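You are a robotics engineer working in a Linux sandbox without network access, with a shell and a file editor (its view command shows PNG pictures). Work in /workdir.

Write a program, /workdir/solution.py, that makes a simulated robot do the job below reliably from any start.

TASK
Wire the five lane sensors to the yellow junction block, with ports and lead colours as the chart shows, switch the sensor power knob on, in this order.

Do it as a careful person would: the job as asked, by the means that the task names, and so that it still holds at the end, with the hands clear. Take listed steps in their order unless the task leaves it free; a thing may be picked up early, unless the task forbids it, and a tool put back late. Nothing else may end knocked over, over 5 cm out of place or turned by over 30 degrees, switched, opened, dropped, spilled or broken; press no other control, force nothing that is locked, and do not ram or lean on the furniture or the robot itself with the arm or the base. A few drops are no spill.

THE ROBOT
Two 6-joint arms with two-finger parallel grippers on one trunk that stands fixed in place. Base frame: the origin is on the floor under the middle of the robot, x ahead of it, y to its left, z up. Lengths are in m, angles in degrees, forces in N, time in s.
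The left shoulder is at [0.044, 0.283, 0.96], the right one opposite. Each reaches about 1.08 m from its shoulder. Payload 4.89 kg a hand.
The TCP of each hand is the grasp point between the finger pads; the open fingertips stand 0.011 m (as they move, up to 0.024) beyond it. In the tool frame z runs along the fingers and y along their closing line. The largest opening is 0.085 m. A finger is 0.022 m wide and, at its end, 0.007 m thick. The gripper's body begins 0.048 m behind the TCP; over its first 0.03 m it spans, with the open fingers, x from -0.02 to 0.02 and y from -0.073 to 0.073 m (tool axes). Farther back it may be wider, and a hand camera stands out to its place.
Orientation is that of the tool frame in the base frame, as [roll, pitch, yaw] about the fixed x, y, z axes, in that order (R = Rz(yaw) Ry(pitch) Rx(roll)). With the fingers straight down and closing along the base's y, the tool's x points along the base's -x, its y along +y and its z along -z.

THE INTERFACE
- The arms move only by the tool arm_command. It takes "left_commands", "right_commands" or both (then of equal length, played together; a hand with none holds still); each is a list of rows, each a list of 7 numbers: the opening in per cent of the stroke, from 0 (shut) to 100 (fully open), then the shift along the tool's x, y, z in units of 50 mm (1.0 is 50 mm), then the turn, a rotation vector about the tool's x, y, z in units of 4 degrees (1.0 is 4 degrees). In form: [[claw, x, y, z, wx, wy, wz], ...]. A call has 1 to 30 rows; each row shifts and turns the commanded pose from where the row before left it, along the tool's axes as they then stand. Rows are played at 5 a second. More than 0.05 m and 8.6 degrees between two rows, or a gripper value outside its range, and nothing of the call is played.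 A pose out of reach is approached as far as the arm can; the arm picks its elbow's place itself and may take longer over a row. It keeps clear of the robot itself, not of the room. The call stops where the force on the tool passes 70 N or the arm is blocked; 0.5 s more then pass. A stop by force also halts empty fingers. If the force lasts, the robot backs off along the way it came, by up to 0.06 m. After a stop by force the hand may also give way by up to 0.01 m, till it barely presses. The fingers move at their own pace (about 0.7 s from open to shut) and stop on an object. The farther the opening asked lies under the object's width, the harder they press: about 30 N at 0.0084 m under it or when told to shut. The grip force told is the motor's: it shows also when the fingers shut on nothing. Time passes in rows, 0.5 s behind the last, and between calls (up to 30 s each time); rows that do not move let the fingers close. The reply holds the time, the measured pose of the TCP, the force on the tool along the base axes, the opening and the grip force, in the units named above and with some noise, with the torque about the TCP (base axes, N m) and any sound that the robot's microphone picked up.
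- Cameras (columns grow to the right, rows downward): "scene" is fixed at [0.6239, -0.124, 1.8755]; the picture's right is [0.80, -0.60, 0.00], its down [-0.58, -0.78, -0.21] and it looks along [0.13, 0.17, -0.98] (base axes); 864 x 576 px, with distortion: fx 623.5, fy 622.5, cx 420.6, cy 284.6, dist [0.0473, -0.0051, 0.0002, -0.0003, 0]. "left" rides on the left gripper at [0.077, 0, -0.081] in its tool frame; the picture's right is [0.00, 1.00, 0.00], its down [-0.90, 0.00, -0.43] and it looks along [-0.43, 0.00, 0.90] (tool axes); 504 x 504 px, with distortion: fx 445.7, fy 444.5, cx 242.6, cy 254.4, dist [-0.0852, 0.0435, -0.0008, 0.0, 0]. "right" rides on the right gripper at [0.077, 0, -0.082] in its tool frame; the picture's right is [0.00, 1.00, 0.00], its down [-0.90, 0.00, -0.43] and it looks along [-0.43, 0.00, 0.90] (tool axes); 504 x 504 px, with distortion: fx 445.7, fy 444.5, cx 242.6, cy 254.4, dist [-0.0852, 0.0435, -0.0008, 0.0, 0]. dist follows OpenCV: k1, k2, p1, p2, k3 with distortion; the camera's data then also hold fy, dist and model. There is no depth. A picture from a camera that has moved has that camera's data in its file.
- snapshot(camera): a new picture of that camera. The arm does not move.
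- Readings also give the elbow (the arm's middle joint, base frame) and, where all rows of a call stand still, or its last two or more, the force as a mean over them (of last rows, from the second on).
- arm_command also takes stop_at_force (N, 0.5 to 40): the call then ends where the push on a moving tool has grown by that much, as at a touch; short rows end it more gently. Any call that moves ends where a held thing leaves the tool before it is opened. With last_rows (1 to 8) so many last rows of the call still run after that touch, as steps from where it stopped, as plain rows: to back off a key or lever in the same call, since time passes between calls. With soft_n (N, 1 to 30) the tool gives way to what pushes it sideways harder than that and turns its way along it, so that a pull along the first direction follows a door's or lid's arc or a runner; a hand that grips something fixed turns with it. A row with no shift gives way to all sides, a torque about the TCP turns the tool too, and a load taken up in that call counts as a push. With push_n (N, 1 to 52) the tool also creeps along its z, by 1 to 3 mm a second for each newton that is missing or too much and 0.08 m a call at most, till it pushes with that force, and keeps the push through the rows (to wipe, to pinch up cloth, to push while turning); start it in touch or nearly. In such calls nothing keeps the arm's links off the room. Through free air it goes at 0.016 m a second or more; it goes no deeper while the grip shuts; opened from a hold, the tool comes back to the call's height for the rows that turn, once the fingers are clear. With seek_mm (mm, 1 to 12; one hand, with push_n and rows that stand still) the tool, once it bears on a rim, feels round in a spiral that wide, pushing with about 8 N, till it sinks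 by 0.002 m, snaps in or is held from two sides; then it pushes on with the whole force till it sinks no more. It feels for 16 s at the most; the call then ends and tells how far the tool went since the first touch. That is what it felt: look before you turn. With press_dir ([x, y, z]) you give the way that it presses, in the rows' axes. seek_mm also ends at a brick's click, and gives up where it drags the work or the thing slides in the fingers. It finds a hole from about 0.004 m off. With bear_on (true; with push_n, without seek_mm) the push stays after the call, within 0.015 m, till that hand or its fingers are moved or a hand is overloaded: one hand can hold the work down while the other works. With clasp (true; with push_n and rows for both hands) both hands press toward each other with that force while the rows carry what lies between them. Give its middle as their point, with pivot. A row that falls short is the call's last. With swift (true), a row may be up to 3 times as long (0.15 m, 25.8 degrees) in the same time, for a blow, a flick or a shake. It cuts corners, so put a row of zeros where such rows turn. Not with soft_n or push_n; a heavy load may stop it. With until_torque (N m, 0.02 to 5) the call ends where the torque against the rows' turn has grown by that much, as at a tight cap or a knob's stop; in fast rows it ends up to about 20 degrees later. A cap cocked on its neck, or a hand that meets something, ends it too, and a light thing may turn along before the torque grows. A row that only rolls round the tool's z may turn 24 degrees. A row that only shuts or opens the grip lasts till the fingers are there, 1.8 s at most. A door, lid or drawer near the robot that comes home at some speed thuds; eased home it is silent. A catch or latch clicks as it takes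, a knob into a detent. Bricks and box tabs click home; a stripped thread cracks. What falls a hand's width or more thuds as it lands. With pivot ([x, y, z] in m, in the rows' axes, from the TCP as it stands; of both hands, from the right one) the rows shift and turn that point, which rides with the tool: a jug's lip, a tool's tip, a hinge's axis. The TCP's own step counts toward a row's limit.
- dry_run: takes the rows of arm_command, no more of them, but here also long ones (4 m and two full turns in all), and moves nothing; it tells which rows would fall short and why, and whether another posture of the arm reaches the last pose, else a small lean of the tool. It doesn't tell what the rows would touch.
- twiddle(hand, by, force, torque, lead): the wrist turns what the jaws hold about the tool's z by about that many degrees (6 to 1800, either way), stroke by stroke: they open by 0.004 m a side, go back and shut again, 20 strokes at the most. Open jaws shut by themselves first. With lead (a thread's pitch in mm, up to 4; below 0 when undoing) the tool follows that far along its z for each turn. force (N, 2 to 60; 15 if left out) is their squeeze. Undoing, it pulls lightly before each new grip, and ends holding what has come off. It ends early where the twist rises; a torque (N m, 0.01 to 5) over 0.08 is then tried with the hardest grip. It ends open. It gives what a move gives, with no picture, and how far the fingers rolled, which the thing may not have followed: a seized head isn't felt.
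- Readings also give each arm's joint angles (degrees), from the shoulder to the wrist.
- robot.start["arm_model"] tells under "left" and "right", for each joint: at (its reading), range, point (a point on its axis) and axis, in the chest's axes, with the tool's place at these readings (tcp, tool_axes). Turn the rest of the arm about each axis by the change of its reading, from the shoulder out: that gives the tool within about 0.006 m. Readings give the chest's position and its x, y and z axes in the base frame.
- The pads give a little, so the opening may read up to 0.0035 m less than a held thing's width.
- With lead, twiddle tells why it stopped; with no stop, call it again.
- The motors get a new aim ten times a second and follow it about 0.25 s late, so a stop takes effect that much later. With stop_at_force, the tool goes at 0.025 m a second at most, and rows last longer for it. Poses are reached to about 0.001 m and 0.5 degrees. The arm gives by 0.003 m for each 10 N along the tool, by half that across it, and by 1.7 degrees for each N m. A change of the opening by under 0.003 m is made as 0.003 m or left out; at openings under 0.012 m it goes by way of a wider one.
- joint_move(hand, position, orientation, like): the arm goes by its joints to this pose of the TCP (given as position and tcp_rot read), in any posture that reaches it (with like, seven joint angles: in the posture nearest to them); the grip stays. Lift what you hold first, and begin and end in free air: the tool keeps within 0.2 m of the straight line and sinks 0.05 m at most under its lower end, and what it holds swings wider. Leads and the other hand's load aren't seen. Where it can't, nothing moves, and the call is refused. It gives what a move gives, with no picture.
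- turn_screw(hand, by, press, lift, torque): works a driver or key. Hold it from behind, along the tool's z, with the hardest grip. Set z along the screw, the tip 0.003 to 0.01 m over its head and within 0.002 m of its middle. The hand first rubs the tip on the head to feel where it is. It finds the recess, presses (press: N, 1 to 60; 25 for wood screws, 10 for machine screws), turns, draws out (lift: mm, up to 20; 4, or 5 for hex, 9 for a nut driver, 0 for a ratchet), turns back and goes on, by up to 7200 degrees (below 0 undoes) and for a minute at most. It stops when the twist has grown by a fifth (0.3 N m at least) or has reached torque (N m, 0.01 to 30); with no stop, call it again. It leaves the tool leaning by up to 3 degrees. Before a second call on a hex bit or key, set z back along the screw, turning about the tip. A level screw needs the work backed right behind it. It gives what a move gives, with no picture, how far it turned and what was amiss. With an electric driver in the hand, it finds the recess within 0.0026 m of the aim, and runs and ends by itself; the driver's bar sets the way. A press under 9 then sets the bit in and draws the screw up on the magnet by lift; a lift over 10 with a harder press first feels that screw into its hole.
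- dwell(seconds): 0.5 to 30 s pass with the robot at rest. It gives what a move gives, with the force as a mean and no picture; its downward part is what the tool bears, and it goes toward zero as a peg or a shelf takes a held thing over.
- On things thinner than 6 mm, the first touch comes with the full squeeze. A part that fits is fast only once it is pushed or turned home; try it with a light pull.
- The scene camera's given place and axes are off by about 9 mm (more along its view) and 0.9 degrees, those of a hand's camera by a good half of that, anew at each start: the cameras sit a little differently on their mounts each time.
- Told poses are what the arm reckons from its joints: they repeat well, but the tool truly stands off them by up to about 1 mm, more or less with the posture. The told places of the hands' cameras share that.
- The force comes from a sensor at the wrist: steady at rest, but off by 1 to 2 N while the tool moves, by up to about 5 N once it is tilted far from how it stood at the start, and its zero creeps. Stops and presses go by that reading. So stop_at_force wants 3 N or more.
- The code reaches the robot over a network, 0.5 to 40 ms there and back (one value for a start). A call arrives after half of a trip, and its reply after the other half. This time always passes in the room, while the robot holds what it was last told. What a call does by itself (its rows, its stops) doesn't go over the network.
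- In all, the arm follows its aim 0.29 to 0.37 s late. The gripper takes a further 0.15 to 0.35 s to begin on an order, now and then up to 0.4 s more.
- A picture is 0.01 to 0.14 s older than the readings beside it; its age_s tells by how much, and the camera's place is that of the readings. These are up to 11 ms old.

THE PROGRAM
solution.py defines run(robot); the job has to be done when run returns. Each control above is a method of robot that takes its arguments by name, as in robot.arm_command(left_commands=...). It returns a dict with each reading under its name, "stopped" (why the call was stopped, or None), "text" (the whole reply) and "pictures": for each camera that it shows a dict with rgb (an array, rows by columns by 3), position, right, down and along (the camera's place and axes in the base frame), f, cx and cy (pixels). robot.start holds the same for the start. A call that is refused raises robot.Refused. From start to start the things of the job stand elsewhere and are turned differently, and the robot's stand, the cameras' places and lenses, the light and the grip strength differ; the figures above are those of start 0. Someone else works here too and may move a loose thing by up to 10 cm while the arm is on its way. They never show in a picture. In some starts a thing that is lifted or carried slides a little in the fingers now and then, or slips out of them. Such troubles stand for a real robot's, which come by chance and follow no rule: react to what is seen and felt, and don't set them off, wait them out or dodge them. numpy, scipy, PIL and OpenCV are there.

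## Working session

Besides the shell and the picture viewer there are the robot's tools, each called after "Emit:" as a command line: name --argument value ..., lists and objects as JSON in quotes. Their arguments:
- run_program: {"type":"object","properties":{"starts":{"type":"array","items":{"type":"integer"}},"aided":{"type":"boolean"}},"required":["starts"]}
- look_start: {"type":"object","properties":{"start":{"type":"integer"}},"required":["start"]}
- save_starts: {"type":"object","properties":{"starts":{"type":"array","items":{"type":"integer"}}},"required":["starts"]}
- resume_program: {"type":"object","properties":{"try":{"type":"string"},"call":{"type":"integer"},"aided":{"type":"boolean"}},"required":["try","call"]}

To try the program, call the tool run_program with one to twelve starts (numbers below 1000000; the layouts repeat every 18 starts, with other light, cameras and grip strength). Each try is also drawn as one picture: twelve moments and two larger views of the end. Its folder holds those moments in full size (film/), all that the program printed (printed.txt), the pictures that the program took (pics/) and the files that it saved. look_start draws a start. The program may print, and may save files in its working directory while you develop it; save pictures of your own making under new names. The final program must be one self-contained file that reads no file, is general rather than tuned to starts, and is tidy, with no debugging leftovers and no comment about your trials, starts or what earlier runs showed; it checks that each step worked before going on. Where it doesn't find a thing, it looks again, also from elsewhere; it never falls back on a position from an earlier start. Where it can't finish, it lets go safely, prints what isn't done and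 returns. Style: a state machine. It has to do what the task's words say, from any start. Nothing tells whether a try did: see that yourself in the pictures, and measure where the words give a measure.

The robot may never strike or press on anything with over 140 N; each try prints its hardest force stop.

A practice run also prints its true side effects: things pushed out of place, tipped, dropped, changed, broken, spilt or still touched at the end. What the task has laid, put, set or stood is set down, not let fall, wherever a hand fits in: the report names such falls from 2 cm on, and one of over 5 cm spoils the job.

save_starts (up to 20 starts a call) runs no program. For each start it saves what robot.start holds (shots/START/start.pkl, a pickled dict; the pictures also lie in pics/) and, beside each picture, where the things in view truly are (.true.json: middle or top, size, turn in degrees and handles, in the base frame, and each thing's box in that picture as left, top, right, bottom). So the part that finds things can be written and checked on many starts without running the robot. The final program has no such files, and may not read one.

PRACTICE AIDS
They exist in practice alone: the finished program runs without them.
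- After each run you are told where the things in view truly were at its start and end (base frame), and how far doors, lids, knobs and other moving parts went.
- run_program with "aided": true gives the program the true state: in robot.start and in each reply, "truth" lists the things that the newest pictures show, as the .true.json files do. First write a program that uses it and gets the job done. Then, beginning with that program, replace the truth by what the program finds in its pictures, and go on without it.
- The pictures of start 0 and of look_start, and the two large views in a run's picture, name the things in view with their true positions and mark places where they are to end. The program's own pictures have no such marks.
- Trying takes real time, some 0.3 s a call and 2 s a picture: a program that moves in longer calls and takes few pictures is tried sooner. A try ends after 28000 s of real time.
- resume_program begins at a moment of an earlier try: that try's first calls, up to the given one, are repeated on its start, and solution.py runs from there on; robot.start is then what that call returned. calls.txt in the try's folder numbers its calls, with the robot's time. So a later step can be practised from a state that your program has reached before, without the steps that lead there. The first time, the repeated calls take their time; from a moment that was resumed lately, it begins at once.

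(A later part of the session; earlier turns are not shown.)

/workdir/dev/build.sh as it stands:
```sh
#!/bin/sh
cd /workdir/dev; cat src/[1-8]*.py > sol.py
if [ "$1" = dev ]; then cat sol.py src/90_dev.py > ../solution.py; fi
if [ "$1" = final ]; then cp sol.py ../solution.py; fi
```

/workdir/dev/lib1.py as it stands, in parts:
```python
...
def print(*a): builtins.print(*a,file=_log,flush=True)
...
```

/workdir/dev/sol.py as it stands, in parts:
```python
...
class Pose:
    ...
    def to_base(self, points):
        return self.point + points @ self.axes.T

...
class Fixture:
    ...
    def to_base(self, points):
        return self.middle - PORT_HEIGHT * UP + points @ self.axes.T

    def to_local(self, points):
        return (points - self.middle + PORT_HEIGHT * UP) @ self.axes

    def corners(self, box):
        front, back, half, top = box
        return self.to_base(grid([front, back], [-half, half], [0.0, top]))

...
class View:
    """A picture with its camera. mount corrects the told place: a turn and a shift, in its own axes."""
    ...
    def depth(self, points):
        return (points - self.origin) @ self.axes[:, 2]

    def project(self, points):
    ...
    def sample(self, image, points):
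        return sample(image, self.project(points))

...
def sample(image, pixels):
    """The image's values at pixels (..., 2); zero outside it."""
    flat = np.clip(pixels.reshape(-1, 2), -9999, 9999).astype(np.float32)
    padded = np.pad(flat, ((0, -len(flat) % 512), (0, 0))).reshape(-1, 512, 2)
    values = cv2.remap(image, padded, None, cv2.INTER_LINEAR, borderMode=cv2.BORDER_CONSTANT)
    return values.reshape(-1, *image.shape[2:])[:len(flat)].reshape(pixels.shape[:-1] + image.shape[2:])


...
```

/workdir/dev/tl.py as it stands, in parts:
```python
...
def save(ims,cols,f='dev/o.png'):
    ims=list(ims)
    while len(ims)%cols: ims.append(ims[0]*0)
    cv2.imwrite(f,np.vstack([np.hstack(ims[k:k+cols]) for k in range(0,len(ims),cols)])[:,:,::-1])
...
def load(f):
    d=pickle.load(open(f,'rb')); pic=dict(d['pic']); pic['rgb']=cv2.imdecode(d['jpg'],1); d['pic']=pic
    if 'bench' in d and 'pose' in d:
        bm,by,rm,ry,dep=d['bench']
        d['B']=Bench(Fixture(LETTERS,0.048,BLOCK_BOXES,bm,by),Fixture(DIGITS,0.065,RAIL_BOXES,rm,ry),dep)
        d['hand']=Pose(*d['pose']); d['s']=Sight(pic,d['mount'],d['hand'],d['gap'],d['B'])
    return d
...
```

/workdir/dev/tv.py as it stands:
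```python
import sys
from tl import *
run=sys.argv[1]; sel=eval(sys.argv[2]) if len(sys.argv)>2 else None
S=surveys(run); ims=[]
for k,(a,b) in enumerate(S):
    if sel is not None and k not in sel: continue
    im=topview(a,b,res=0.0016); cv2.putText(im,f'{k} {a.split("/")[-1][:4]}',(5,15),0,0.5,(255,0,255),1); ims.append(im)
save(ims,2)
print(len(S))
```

```bash
cd /workdir && tail -c +6000 runs/014_start37/log.txt | grep -v "pic p\|option\|spills" | cut -c1-260 | awk 'NR>0' | grep -n "grey\|gre \[\|3:\|go failed\|descend False\|shoulder\|clearing\|grip 0.0235\|!" | grep -v "snap\|! .* 8.0\|! .* 2.0" | cut -c1-280 | head -120
```

```text
14:235     ! left 10.0 seek ([846.5 203.8 776.1] y-0 l7 r-1) F [-0.7, 0.5, -1.0] gap 0.0147 None stopped in row 7 (left hand): it sank and bears again, or is held from two sides; the commanded pose is now th
20:248   loose depth 0.296 ['1:red [643 374] y76 s0.85', 'C:red [ 733 -299] y-91 s0.82', '2:yel [711 576] y84 s0.86', 'E:yel [628 -92] y-96 s0.86', '4:blu [676 452] y92 s0.82', 'F:blu [ 621 -219] y-95 s0.85', '3:gre [865 509] y-103 s0.83']  []
39:301   loose depth 0.296 ['1:red [642 379] y81 s0.85', 'C:red [ 733 -299] y-91 s0.79', '2:yel [711 576] y85 s0.87', 'E:yel [628 -94] y-94 s0.86', 'F:blu [ 615 -254] y-101 s0.85', '3:gre [862 513] y78 s0.77']  []
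41:301 == EXAMINE grey 3 h0 call 138
42:307   above <grey [861.6 516.4 747.6] y76 p-0 s0.88> err [-3.4  0.4  0.6]
44:307 == PINCH grey 3 h0 call 140
45:310   raised <grey [861.1 516.2 747.6] y76 p-0 s0.89> err [-3.9  0.2  0.6]
47:314     ! left   ([859.4 516.7 752.7] y76 l-0 r-8) F [0.2, 0.1, 0.1] gap 0.0213 None stopped in row 9 (left hand): the force on the tool changed by as much as was asked; the commanded pose now li
48:314     go failed left ([859.4 516.7 752.7] y76 l-0 r-8) -> ([860.5 516.3 751.9] y76 l-0 r-8) {'step': 0.005, 'guard': 4.0, 'tolerance': 0.0015}
49:315     ! left   ([860.3 516.7 752.4] y76 l-0 r-8) F [0.6, 0.4, 0.4] gap 0.0213 None stopped in row 3 (left hand): the force on the tool changed by as much as was asked; the commanded pose now li
50:315     go failed left ([860.3 516.7 752.4] y76 l-0 r-8) -> ([861.6 516.1 744. ] y76 l-0 r-8) {'step': 0.003, 'guard': 4.0}
51:315   descend False [-1.3  0.6  8.4] [0.6, 0.4, 0.4]
53:323   loose depth 0.296 ['1:red [641 380] y81 s0.85', 'C:red [ 733 -300] y-91 s0.80', '2:yel [711 576] y85 s0.87', 'E:yel [628 -94] y-94 s0.86', 'F:blu [ 615 -254] y-101 s0.85', '3:gre [864 510] y-102 s0.84']  []
72:371   loose depth 0.296 ['C:red [ 716 -158] y-85 s0.83', '2:yel [711 576] y84 s0.87', 'E:yel [627 -94] y-94 s0.85', 'F:blu [ 614 -257] y-100 s0.85', '3:gre [865 510] y-102 s0.85']  []
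91:420   loose depth 0.296 ['2:yel [710 574] y79 s0.86', 'E:yel [626 -93] y-93 s0.86', 'F:blu [ 615 -257] y-100 s0.85', '3:gre [862 513] y79 s0.77']  []
105:461     ! left 10.0 seek ([847.2 399.  774.9] y-0 l8 r-1) F [-1.0, 0.4, -0.7] gap 0.0147 None stopped in row 7 (left hand): it sank and bears again, or is held from two sides; the commanded pose is now th
111:474   loose depth 0.296 ['E:yel [623 -92] y-89 s0.85', 'F:blu [ 615 -257] y-98 s0.85', '3:gre [864 510] y-103 s0.84']  []
124:512   loose depth 0.296 ['E:yel [621 -92] y-88 s0.85', 'F:blu [ 616 -257] y-96 s0.84', '3:gre [864 509] y-102 s0.84']  []
126:512 == EXAMINE grey 3 h2 call 235
127:518   above <grey [863.2 516.3 747.6] y76 p-0 s0.85> err [-1.8  0.3  0.6]
129:518 == PINCH grey 3 h2 call 237
130:527   raised <grey [861.7 516.1 747.5] y75 p-0 s0.78> err [-3.3  0.1  0.5]
132:533     ! left   ([861.4 516.3 750.5] y75 l-0 r-14) F [0.5, 0.0, 0.7] gap 0.022 None stopped in row 3 (left hand): the force on the tool changed by as much as was asked; the commanded pose now li
133:533     go failed left ([861.4 516.3 750.5] y75 l-0 r-14) -> ([862.3 516.  745.2] y75 l-0 r-14) {'step': 0.003, 'guard': 4.0}
134:533   descend False [-0.9  0.3  5.3] [0.5, 0.0, 0.7]
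136:540   loose depth 0.296 ['E:yel [621 -92] y-88 s0.85', 'F:blu [ 616 -257] y-96 s0.85', '3:gre [864 510] y-102 s0.83']  []
155:592   loose depth 0.296 ['E:yel [ 632 -113] y-96 s0.86', '3:gre [860 512] y81 s0.76']  []
174:638   loose depth 0.296 ['3:gre [860 512] y81 s0.76']  []
176:638 == EXAMINE grey 3 h4 call 293
177:644   above <grey [859.  515.9 747.6] y79 p-0 s0.88> err [-4.   0.9 -0.4]
179:644 == DRAW_CLEAR grey 3 h5 call 295
180:644   shoulder plan 3.1 ([856.1 517.8 748.5] y-11 l12 r-0)
182:655     ! left   ([856.3 519.6 752.5] y-11 l12 r0) F [-0.2, 1.0, 1.2] gap 0.0272 None stopped in row 3 (left hand): the held thing left the tool; the commanded pose is now the measured one
183:657     grip 0.0235 gap 0.0235 f 0.7 [0.1, 1.3, 0.6]
184:657   clearing ([856.3 520.  752.9] y-11 l12 r0) -> ([776.3 520.  752.9] y-11 l12 r0)
186:664   loose depth 0.296 ['3:gre [863 510] y-98 s0.84']  []
188:664 == EXAMINE grey 3 h5 call 305
189:670   above <grey [861.2 515.6 747.6] y79 p-0 s0.85> err [-1.8  0.6  0.6]
191:670 == DRAW_CLEAR grey 3 h6 call 307
192:670   shoulder plan 3.4 ([861.  516.9 749.1] y-11 l18 r-0)
194:682     ! left   ([861.  519.1 753.3] y-11 l18 r0) F [0.4, 0.4, -0.4] gap 0.0275 None stopped in row 4 (left hand): the held thing left the tool; the commanded pose is now the measured one
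195:684     grip 0.0235 gap 0.0235 f 0.2 [0.2, 0.5, 0.5]
196:684   clearing ([861.1 519.3 753.5] y-11 l18 r0) -> ([781.1 519.3 753.5] y-11 l18 r0)
198:692   loose depth 0.296 ['3:gre [861 512] y82 s0.76']  []
200:692 == EXAMINE grey 3 h6 call 317
201:697   above <grey [860.3 515.8 747.6] y79 p-0 s0.88> err [-3.7  0.8  0.6]
203:697 == DRAW_CLEAR grey 3 h7 call 319
204:697   shoulder plan 3.1 ([857.3 517.7 748.5] y-11 l12 r-0)
206:714     grip 0.0235 gap 0.0245 f 2.2 [-0.6, 4.8, 7.6]
207:714   clearing ([857.4 519.4 752.6] y-11 l12 r-0) -> ([777.4 519.4 752.6] y-11 l12 r-0)
209:724   loose depth 0.296 ['3:gre [861 512] y81 s0.76']  []
211:724 == EXAMINE grey 3 h7 call 330
212:729   above <grey [859.8 515.7 747.6] y80 p-0 s0.88> err [-4.2  0.7  0.6]
214:729 == DRAW_CLEAR grey 3 h8 call 332
215:729   shoulder plan 3.1 ([856.8 517.6 748.5] y-10 l12 r-0)
217:741     ! left   ([856.3 518.6 751.8] y-10 l13 r-0) F [-0.2, 1.2, 1.4] gap 0.028 None stopped in row 4 (left hand): the held thing left the tool; the commanded pose is now the measured one
218:748     grip 0.0235 gap 0.0245 f 3.3 [-0.5, 2.0, 2.8]
219:748   clearing ([856.2 519.5 752.3] y-10 l13 r-0) -> ([776.2 519.5 752.3] y-10 l13 r-0)
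221:755   loose depth 0.296 ['3:gre [861 513] y81 s0.77']  []
223:755 == EXAMINE grey 3 h8 call 342
224:761   above <grey [860.6 516.2 747.6] y79 p-0 s0.88> err [-3.4  1.2  0.6]
226:761 == DRAW_CLEAR grey 3 h9 call 344
227:761   shoulder plan 1.6 ([860.5 517.4 749.1] y-11 l12 r-0)
229:771     ! left   ([859.4 518.5 753.1] y-11 l12 r0) F [0.2, 0.7, 1.0] gap 0.0285 None stopped in row 2 (left hand): the held thing left the tool; the commanded pose is now the measured one
230:773     grip 0.0235 gap 0.024 f 1.4 [-0.2, 2.4, 0.9]
231:773   clearing ([859.3 518.9 753.6] y-11 l12 r0) -> ([779.3 518.9 753.6] y-11 l12 r0)
233:781   loose depth 0.296 ['3:gre [861 513] y81 s0.75']  []
235:781 == EXAMINE grey 3 h9 call 354
236:786   above <grey [860.2 515.8 747.6] y79 p-0 s0.89> err [-3.8  0.8  0.6]
238:786 == DRAW_CLEAR grey 3 h10 call 356
239:786   shoulder plan 3.1 ([857.2 517.7 748.5] y-11 l12 r-0)
241:799     grip 0.0235 gap 0.0312 f 20.0 [-0.6, 0.6, 4.9]
242:799   clearing ([856.9 517.9 751. ] y-11 l13 r0) -> ([776.9 517.9 751. ] y-11 l13 r0)
243:801     ! left   ([856.9 520.6 753.1] y-11 l12 r0) F [-1.3, 7.4, 2.8] gap 0.0225 None stopped in row 2 (left hand): the force on the tool changed by as much as was asked; the commanded pose now li
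244:801     go failed left ([856.9 520.6 753.1] y-11 l12 r0) -> ([776.9 517.9 753. ] y-11 l13 r0) {'step': 0.005, 'guard': 5.0}
246:809   loose depth 0.296 ['3:gre [860 512] y82 s0.76']  []
248:809 == EXAMINE grey 3 h10 call 367
249:814   above <grey [859.3 516.2 747.6] y80 p-0 s0.88> err [-3.7  1.2  0.6]
251:814 == DRAW_CLEAR grey 3 h11 call 369
252:814   shoulder plan 1.6 ([859.2 517.5 749.1] y-10 l12 r-0)
254:828     grip 0.0235 gap 0.0253 f 1.2 [-1.1, 3.1, 8.6]
255:828   clearing ([859.1 518.7 753. ] y-10 l12 r0) -> ([779.1 518.7 753. ] y-10 l12 r0)
257:838   loose depth 0.296 ['3:gre [863 510] y-97 s0.85']  []
259:838 == EXAMINE grey 3 h11 call 380
260:844   above <grey [861.2 515.6 747.6] y79 p-0 s0.85> err [-1.8  0.6  0.6]
262:844 == DRAW_CLEAR grey 3 h12 call 382
263:844   shoulder plan 3.4 ([861.  517.  749.1] y-11 l18 r-0)
265:855     ! left   ([860.4 518.3 752.6] y-11 l18 r-0) F [-0.2, 1.2, 1.2] gap 0.0275 None stopped in row 4 (left hand): the held thing left the tool; the commanded pose is now the measured one
266:857     grip 0.0235 gap 0.0245 f 1.7 [-0.2, 3.1, 0.8]
267:857   clearing ([860.4 518.9 753. ] y-11 l18 r-0) -> ([780.4 518.9 753. ] y-11 l18 r-0)
269:865   loose depth 0.296 ['3:gre [861 513] y81 s0.77']  []
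271:865 == EXAMINE grey 3 h12 call 392
272:870   above <grey [859.6 516.1 747.6] y79 p-0 s0.88> err [-4.4  0.1  0.6]
274:870 == DRAW_CLEAR grey 3 h13 call 394
275:870   shoulder plan 1.6 ([859.6 517.4 749.1] y-11 l12 r-0)
277:882     ! left   ([859.5 519.1 753.1] y-11 l12 r-0) F [0.3, 0.5, 0.1] gap 0.0275 None stopped in row 2 (left hand): the held thing left the tool; the commanded pose is now the measured one
278:884     grip 0.0235 gap 0.024 f 0.2 [0.2, 0.7, 0.8]
279:884   clearing ([859.5 519.3 753.4] y-11 l12 r-0) -> ([779.5 519.3 753.4] y-11 l12 r-0)
281:891   loose depth 0.296 ['3:gre [864 509] y-99 s0.83']  []
283:891 == EXAMINE grey 3 h13 call 404
284:897   above <grey [862.2 515.8 747.6] y79 p-0 s0.85> err [-1.8  0.8  0.6]
286:897 == DRAW_CLEAR grey 3 h14 call 406
287:897   shoulder plan 3.1 ([859.3 517.6 748.5] y-11 l12 r-0)
289:908     ! left   ([858.8 518.5 752.4] y-11 l12 r-0) F [0.0, 1.4, 2.3] gap 0.028 None stopped in row 2 (left hand): the held thing left the tool; the commanded pose is now the measured one
290:910     grip 0.0235 gap 0.024 f 0.8 [0.0, 1.9, 3.1]
291:910   clearing ([859.3 519.  753.5] y-11 l12 r0) -> ([779.3 519.  753.5] y-11 l12 r0)
293:918   loose depth 0.296 ['3:gre [860 512] y82 s0.77']  []
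295:918 == GIVE_UP grey 3 h14 call 416
```

```bash
cd /workdir/ && sh dev/build.sh >/dev/null; PYTHONPATH=dev:$PYTHONPATH python dev/tv.py 014_start37 '[0,1,2,3,4,5,6,7,8,13]'
```

```text
24
```

View /workdir/dev/o.png

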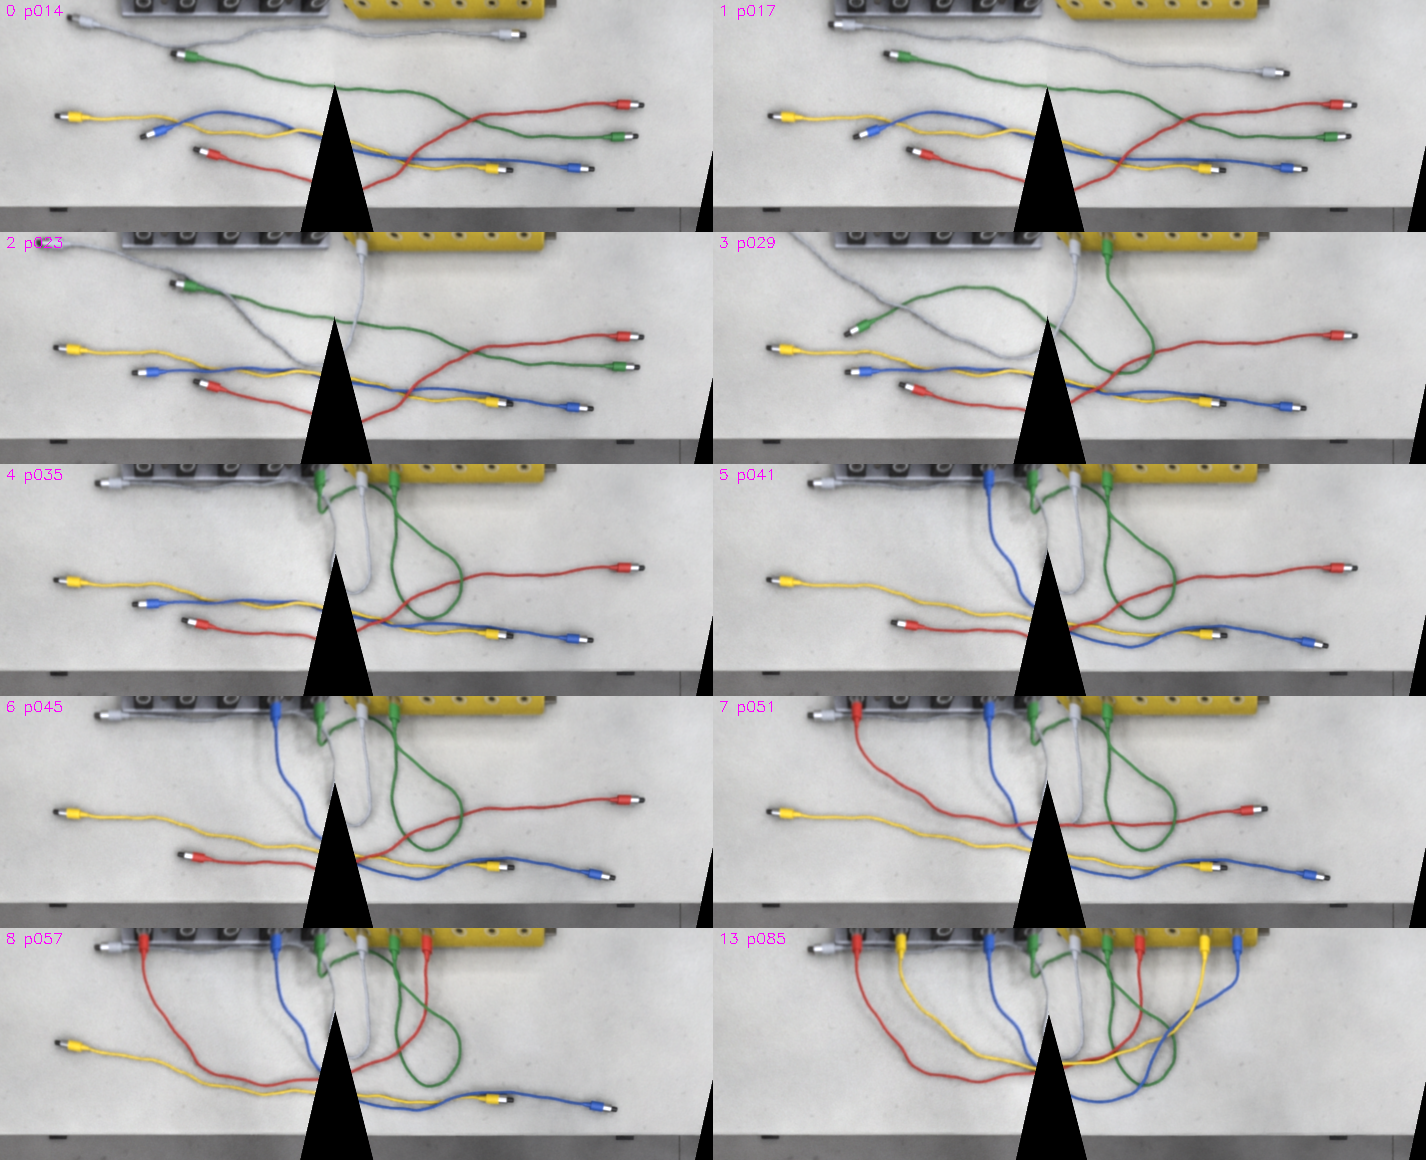

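```bash
cd /workdir/ && cat > dev/t20.py <<'E'
import sys
from tl import *
ims=[]
for f in sys.argv[2:]:
    f=glob.glob(f'runs/{sys.argv[1]}/p{int(f):03d}*')[0]
    d=load(f); s=d['s']; im=s.rgb.copy()
    for fx in (d['B'].rail,d['B'].block):
        for box in fx.boxes:
            c=fx.corners(box); q=s.project(c)
            for i in range(8):
                for j in range(i):
                    if bin(i^j).count('1')==1 and s.depth(c[i])>0.03 and s.depth(c[j])>0.03:
                        pts=s.project(np.linspace(c[i],c[j],20))
                        cv2.polylines(im,[np.round(pts*16).astype(np.int32)],False,(0,255,255),1,cv2.LINE_AA,4)
    cv2.putText(im,f.split('/')[-1],(5,15),0,0.5,(255,0,255),1)
    print(f,[(t['name'],t['centre'],t.get('tilt')) for t in d['truth'] if 'grey' in t['name']])
    ims.append(s.rgb); ims.append(im)
save(ims,4)
E
PYTHONPATH=dev:$PYTHONPATH python dev/t20.py 014_start37 43 44 72 87
```

```text
runs/014_start37/p043_examine_left.pkl [('grey lead', [0.809, 0.232, 0.752], None), ('grey plug', [0.865, 0.516, 0.747], 90), ('grey plug', [0.853, 0.095, 0.78], 90)]
runs/014_start37/p044_pinch_left.pkl [('grey lead', [0.809, 0.232, 0.752], None), ('grey plug', [0.865, 0.516, 0.747], 90), ('grey plug', [0.853, 0.095, 0.78], 90)]
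runs/014_start37/p072_pinch_left.pkl [('grey lead', [0.808, 0.233, 0.753], None), ('grey plug', [0.865, 0.516, 0.747], 90), ('grey plug', [0.853, 0.095, 0.78], 90)]
runs/014_start37/p087_examine_left.pkl [('grey lead', [0.808, 0.233, 0.753], None), ('grey plug', [0.863, 0.515, 0.748], 90), ('grey plug', [0.853, 0.095, 0.78], 90)]
```

View /workdir/dev/o.png

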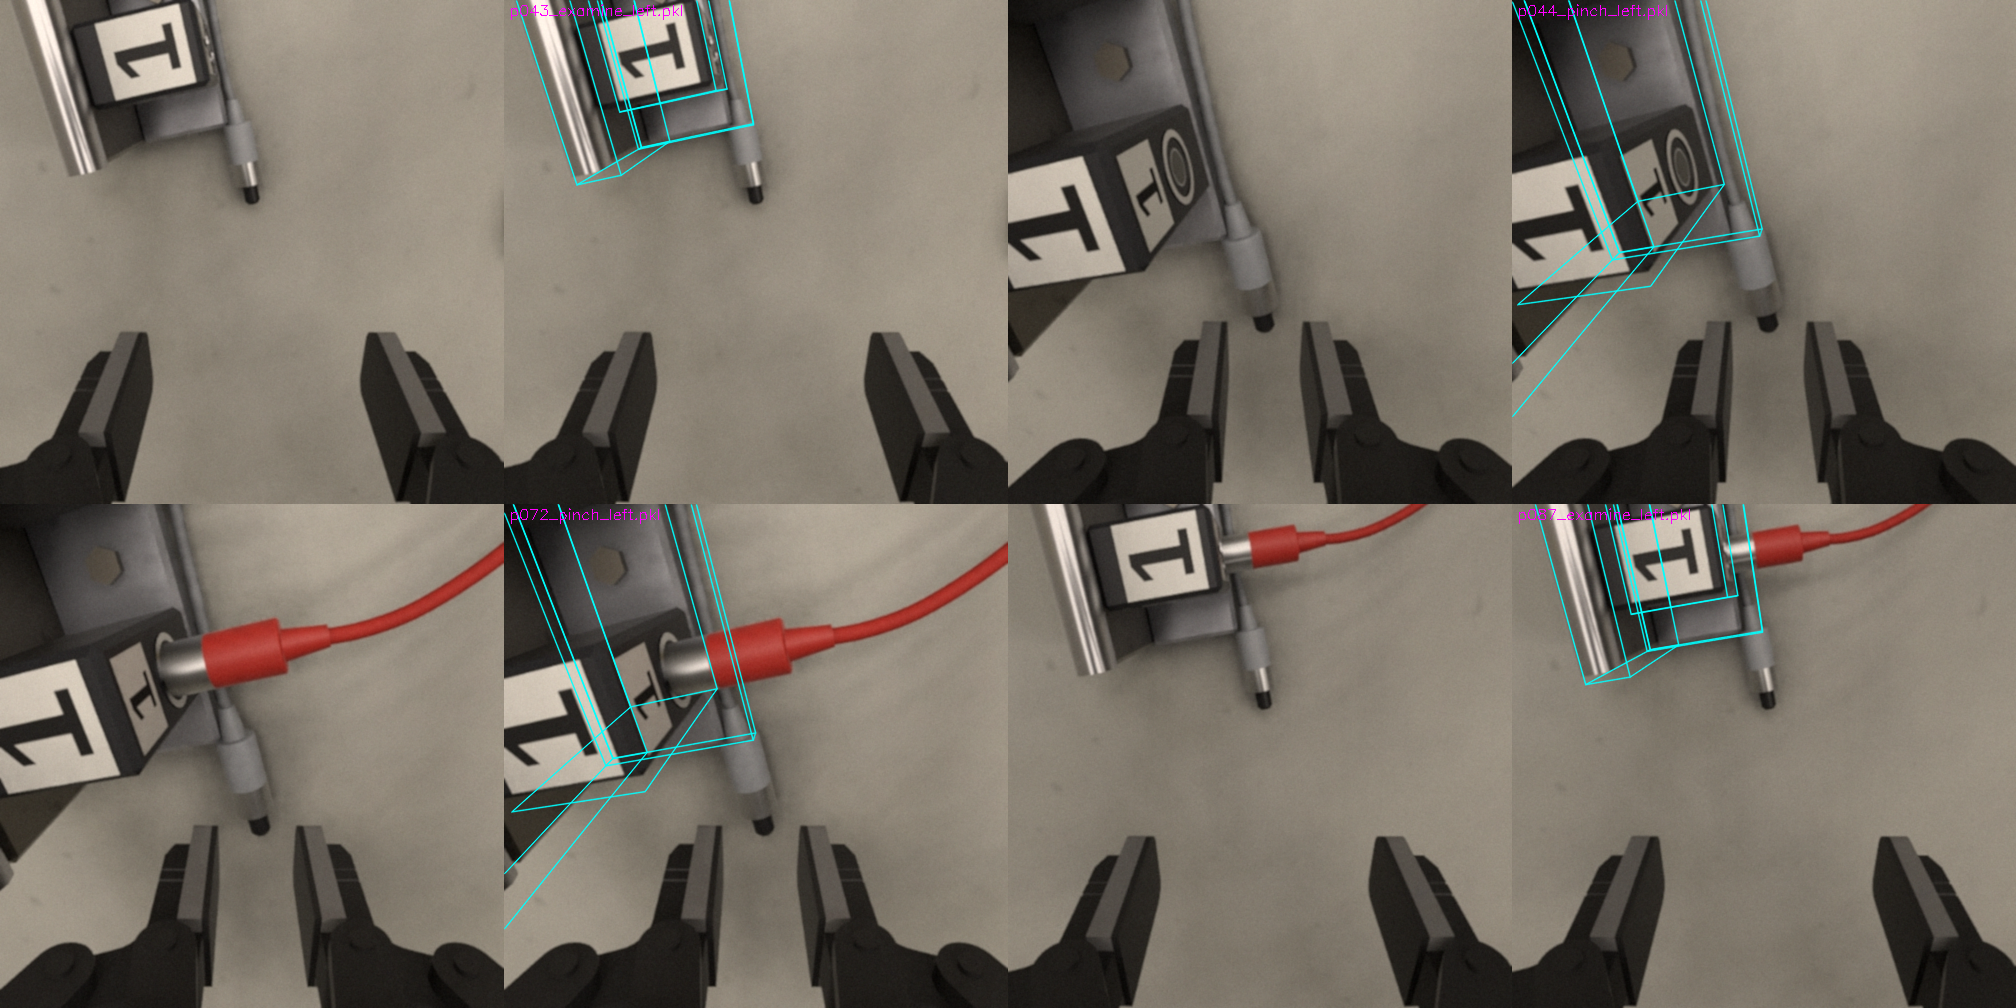

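```bash
cd /workdir/ && cat > dev/t21.py <<'E'
import sys
from tl import *
ims=[]
for f,z in ((43,0.004),(44,0.004),(72,0.004),(87,0.004)):
    f=glob.glob(f'runs/014_start37/p{int(f):03d}*')[0]
    d=load(f); s=d['s']; R=d['B'].rail
    res=0.0002
    xs=np.arange(0.06,-0.04,-res); ys=np.arange(0.21,0.11,-res)
    pts=R.to_base(np.stack(np.broadcast_arrays(xs[:,None],ys[None,:],z),-1))
    im=np.clip(s.sample(s.rgb.astype(np.float32),pts)*1.4,0,255).astype(np.uint8).copy()
    for k in range(0,500,50):
        cv2.line(im,(0,k),(12,k),(0,255,255),1); cv2.putText(im,f'{xs[k]*1000:.0f}',(14,k+4),0,0.4,(0,255,255),1)
        cv2.line(im,(k,0),(k,12),(0,255,255),1); cv2.putText(im,f'{ys[k]*1000:.0f}',(k-10,24),0,0.4,(0,255,255),1)
        for j in range(0,500,50): cv2.circle(im,(j,k),1,(255,0,0),-1)
    ims.append(im); print(R.to_local(s.origin))
save(ims,4)
E
PYTHONPATH=dev:$PYTHONPATH python dev/t21.py
```

```text
[-0.01248741  0.14694896  0.24438203]
[-0.04558724  0.10676716  0.15723355]
[-0.04504029  0.1069635   0.15692513]
[-0.0119068   0.14596953  0.24600137]
```

View /workdir/dev/o.png

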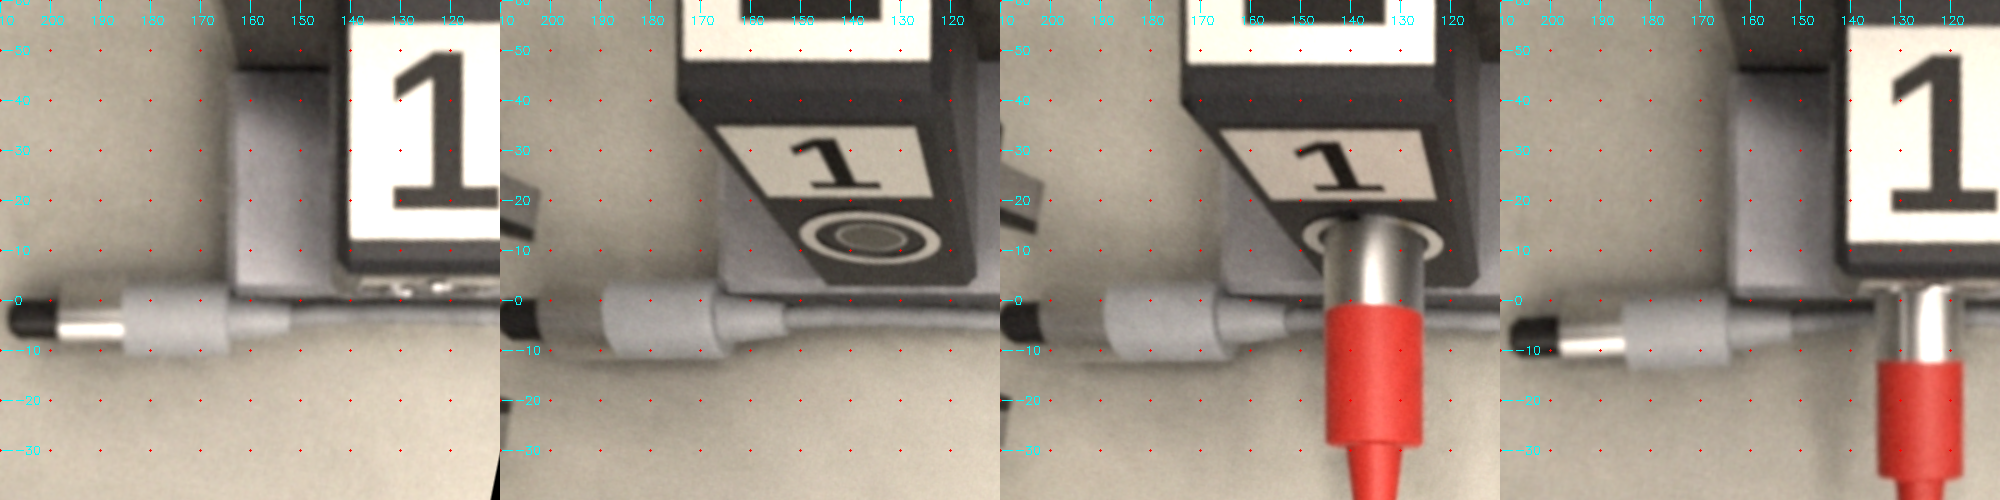

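```bash
cd /workdir/ && cat > dev/t22.py <<'E'
import sys
from tl import *
ims=[]
for run in ('014_start37','014_start40','014_start45'):
  last=load(sorted(glob.glob(f'runs/{run}/p*survey_left.pkl'))[0]); lastr=load(sorted(glob.glob(f'runs/{run}/p*survey_right.pkl'))[0])
  for side,fx,m in (('left',last['B'].rail,last['mount']),('right',last['B'].block,lastr['mount'])):
    F=sorted(glob.glob(f'runs/{run}/p*locate_{side}.pkl'))[-4:]
    f=F[1]
    d=pickle.load(open(f,'rb')); pic=dict(d['pic']); pic['rgb']=cv2.imdecode(d['jpg'],1); s=View(pic,m)
    res=0.00025
    zs=np.arange(0.11,-0.02,-res); ys=np.arange(0.2,-0.03,-res)
    pts=fx.to_base(np.stack(np.broadcast_arrays(0.0,ys[None,:],zs[:,None]),-1))
    im=np.clip(s.sample(s.rgb.astype(np.float32),pts)*1.4,0,255).astype(np.uint8).copy()
    for k in range(0,len(zs),40):
        cv2.putText(im,f'{zs[k]*1000:.0f}',(0,k+4),0,0.4,(0,255,255),1)
        for j in range(0,len(ys),40): cv2.circle(im,(j,k),1,(255,0,0),-1)
    for j in range(0,len(ys),40): cv2.putText(im,f'{ys[j]*1000:.0f}',(j-10,14),0,0.4,(0,255,255),1)
    ims.append(im); print(fx.to_local(s.origin))
save(ims,2)
E
PYTHONPATH=dev:$PYTHONPATH python dev/t22.py
```

```text
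[-0.16371658  0.0748113   0.1120469 ]
[-0.16437972  0.07125132  0.11191397]
[-0.16857607  0.0668395   0.11221309]
[-0.16717678  0.06687201  0.11058238]
[-0.16370191  0.06636872  0.10678967]
[-0.16512692  0.07235486  0.10859978]
```

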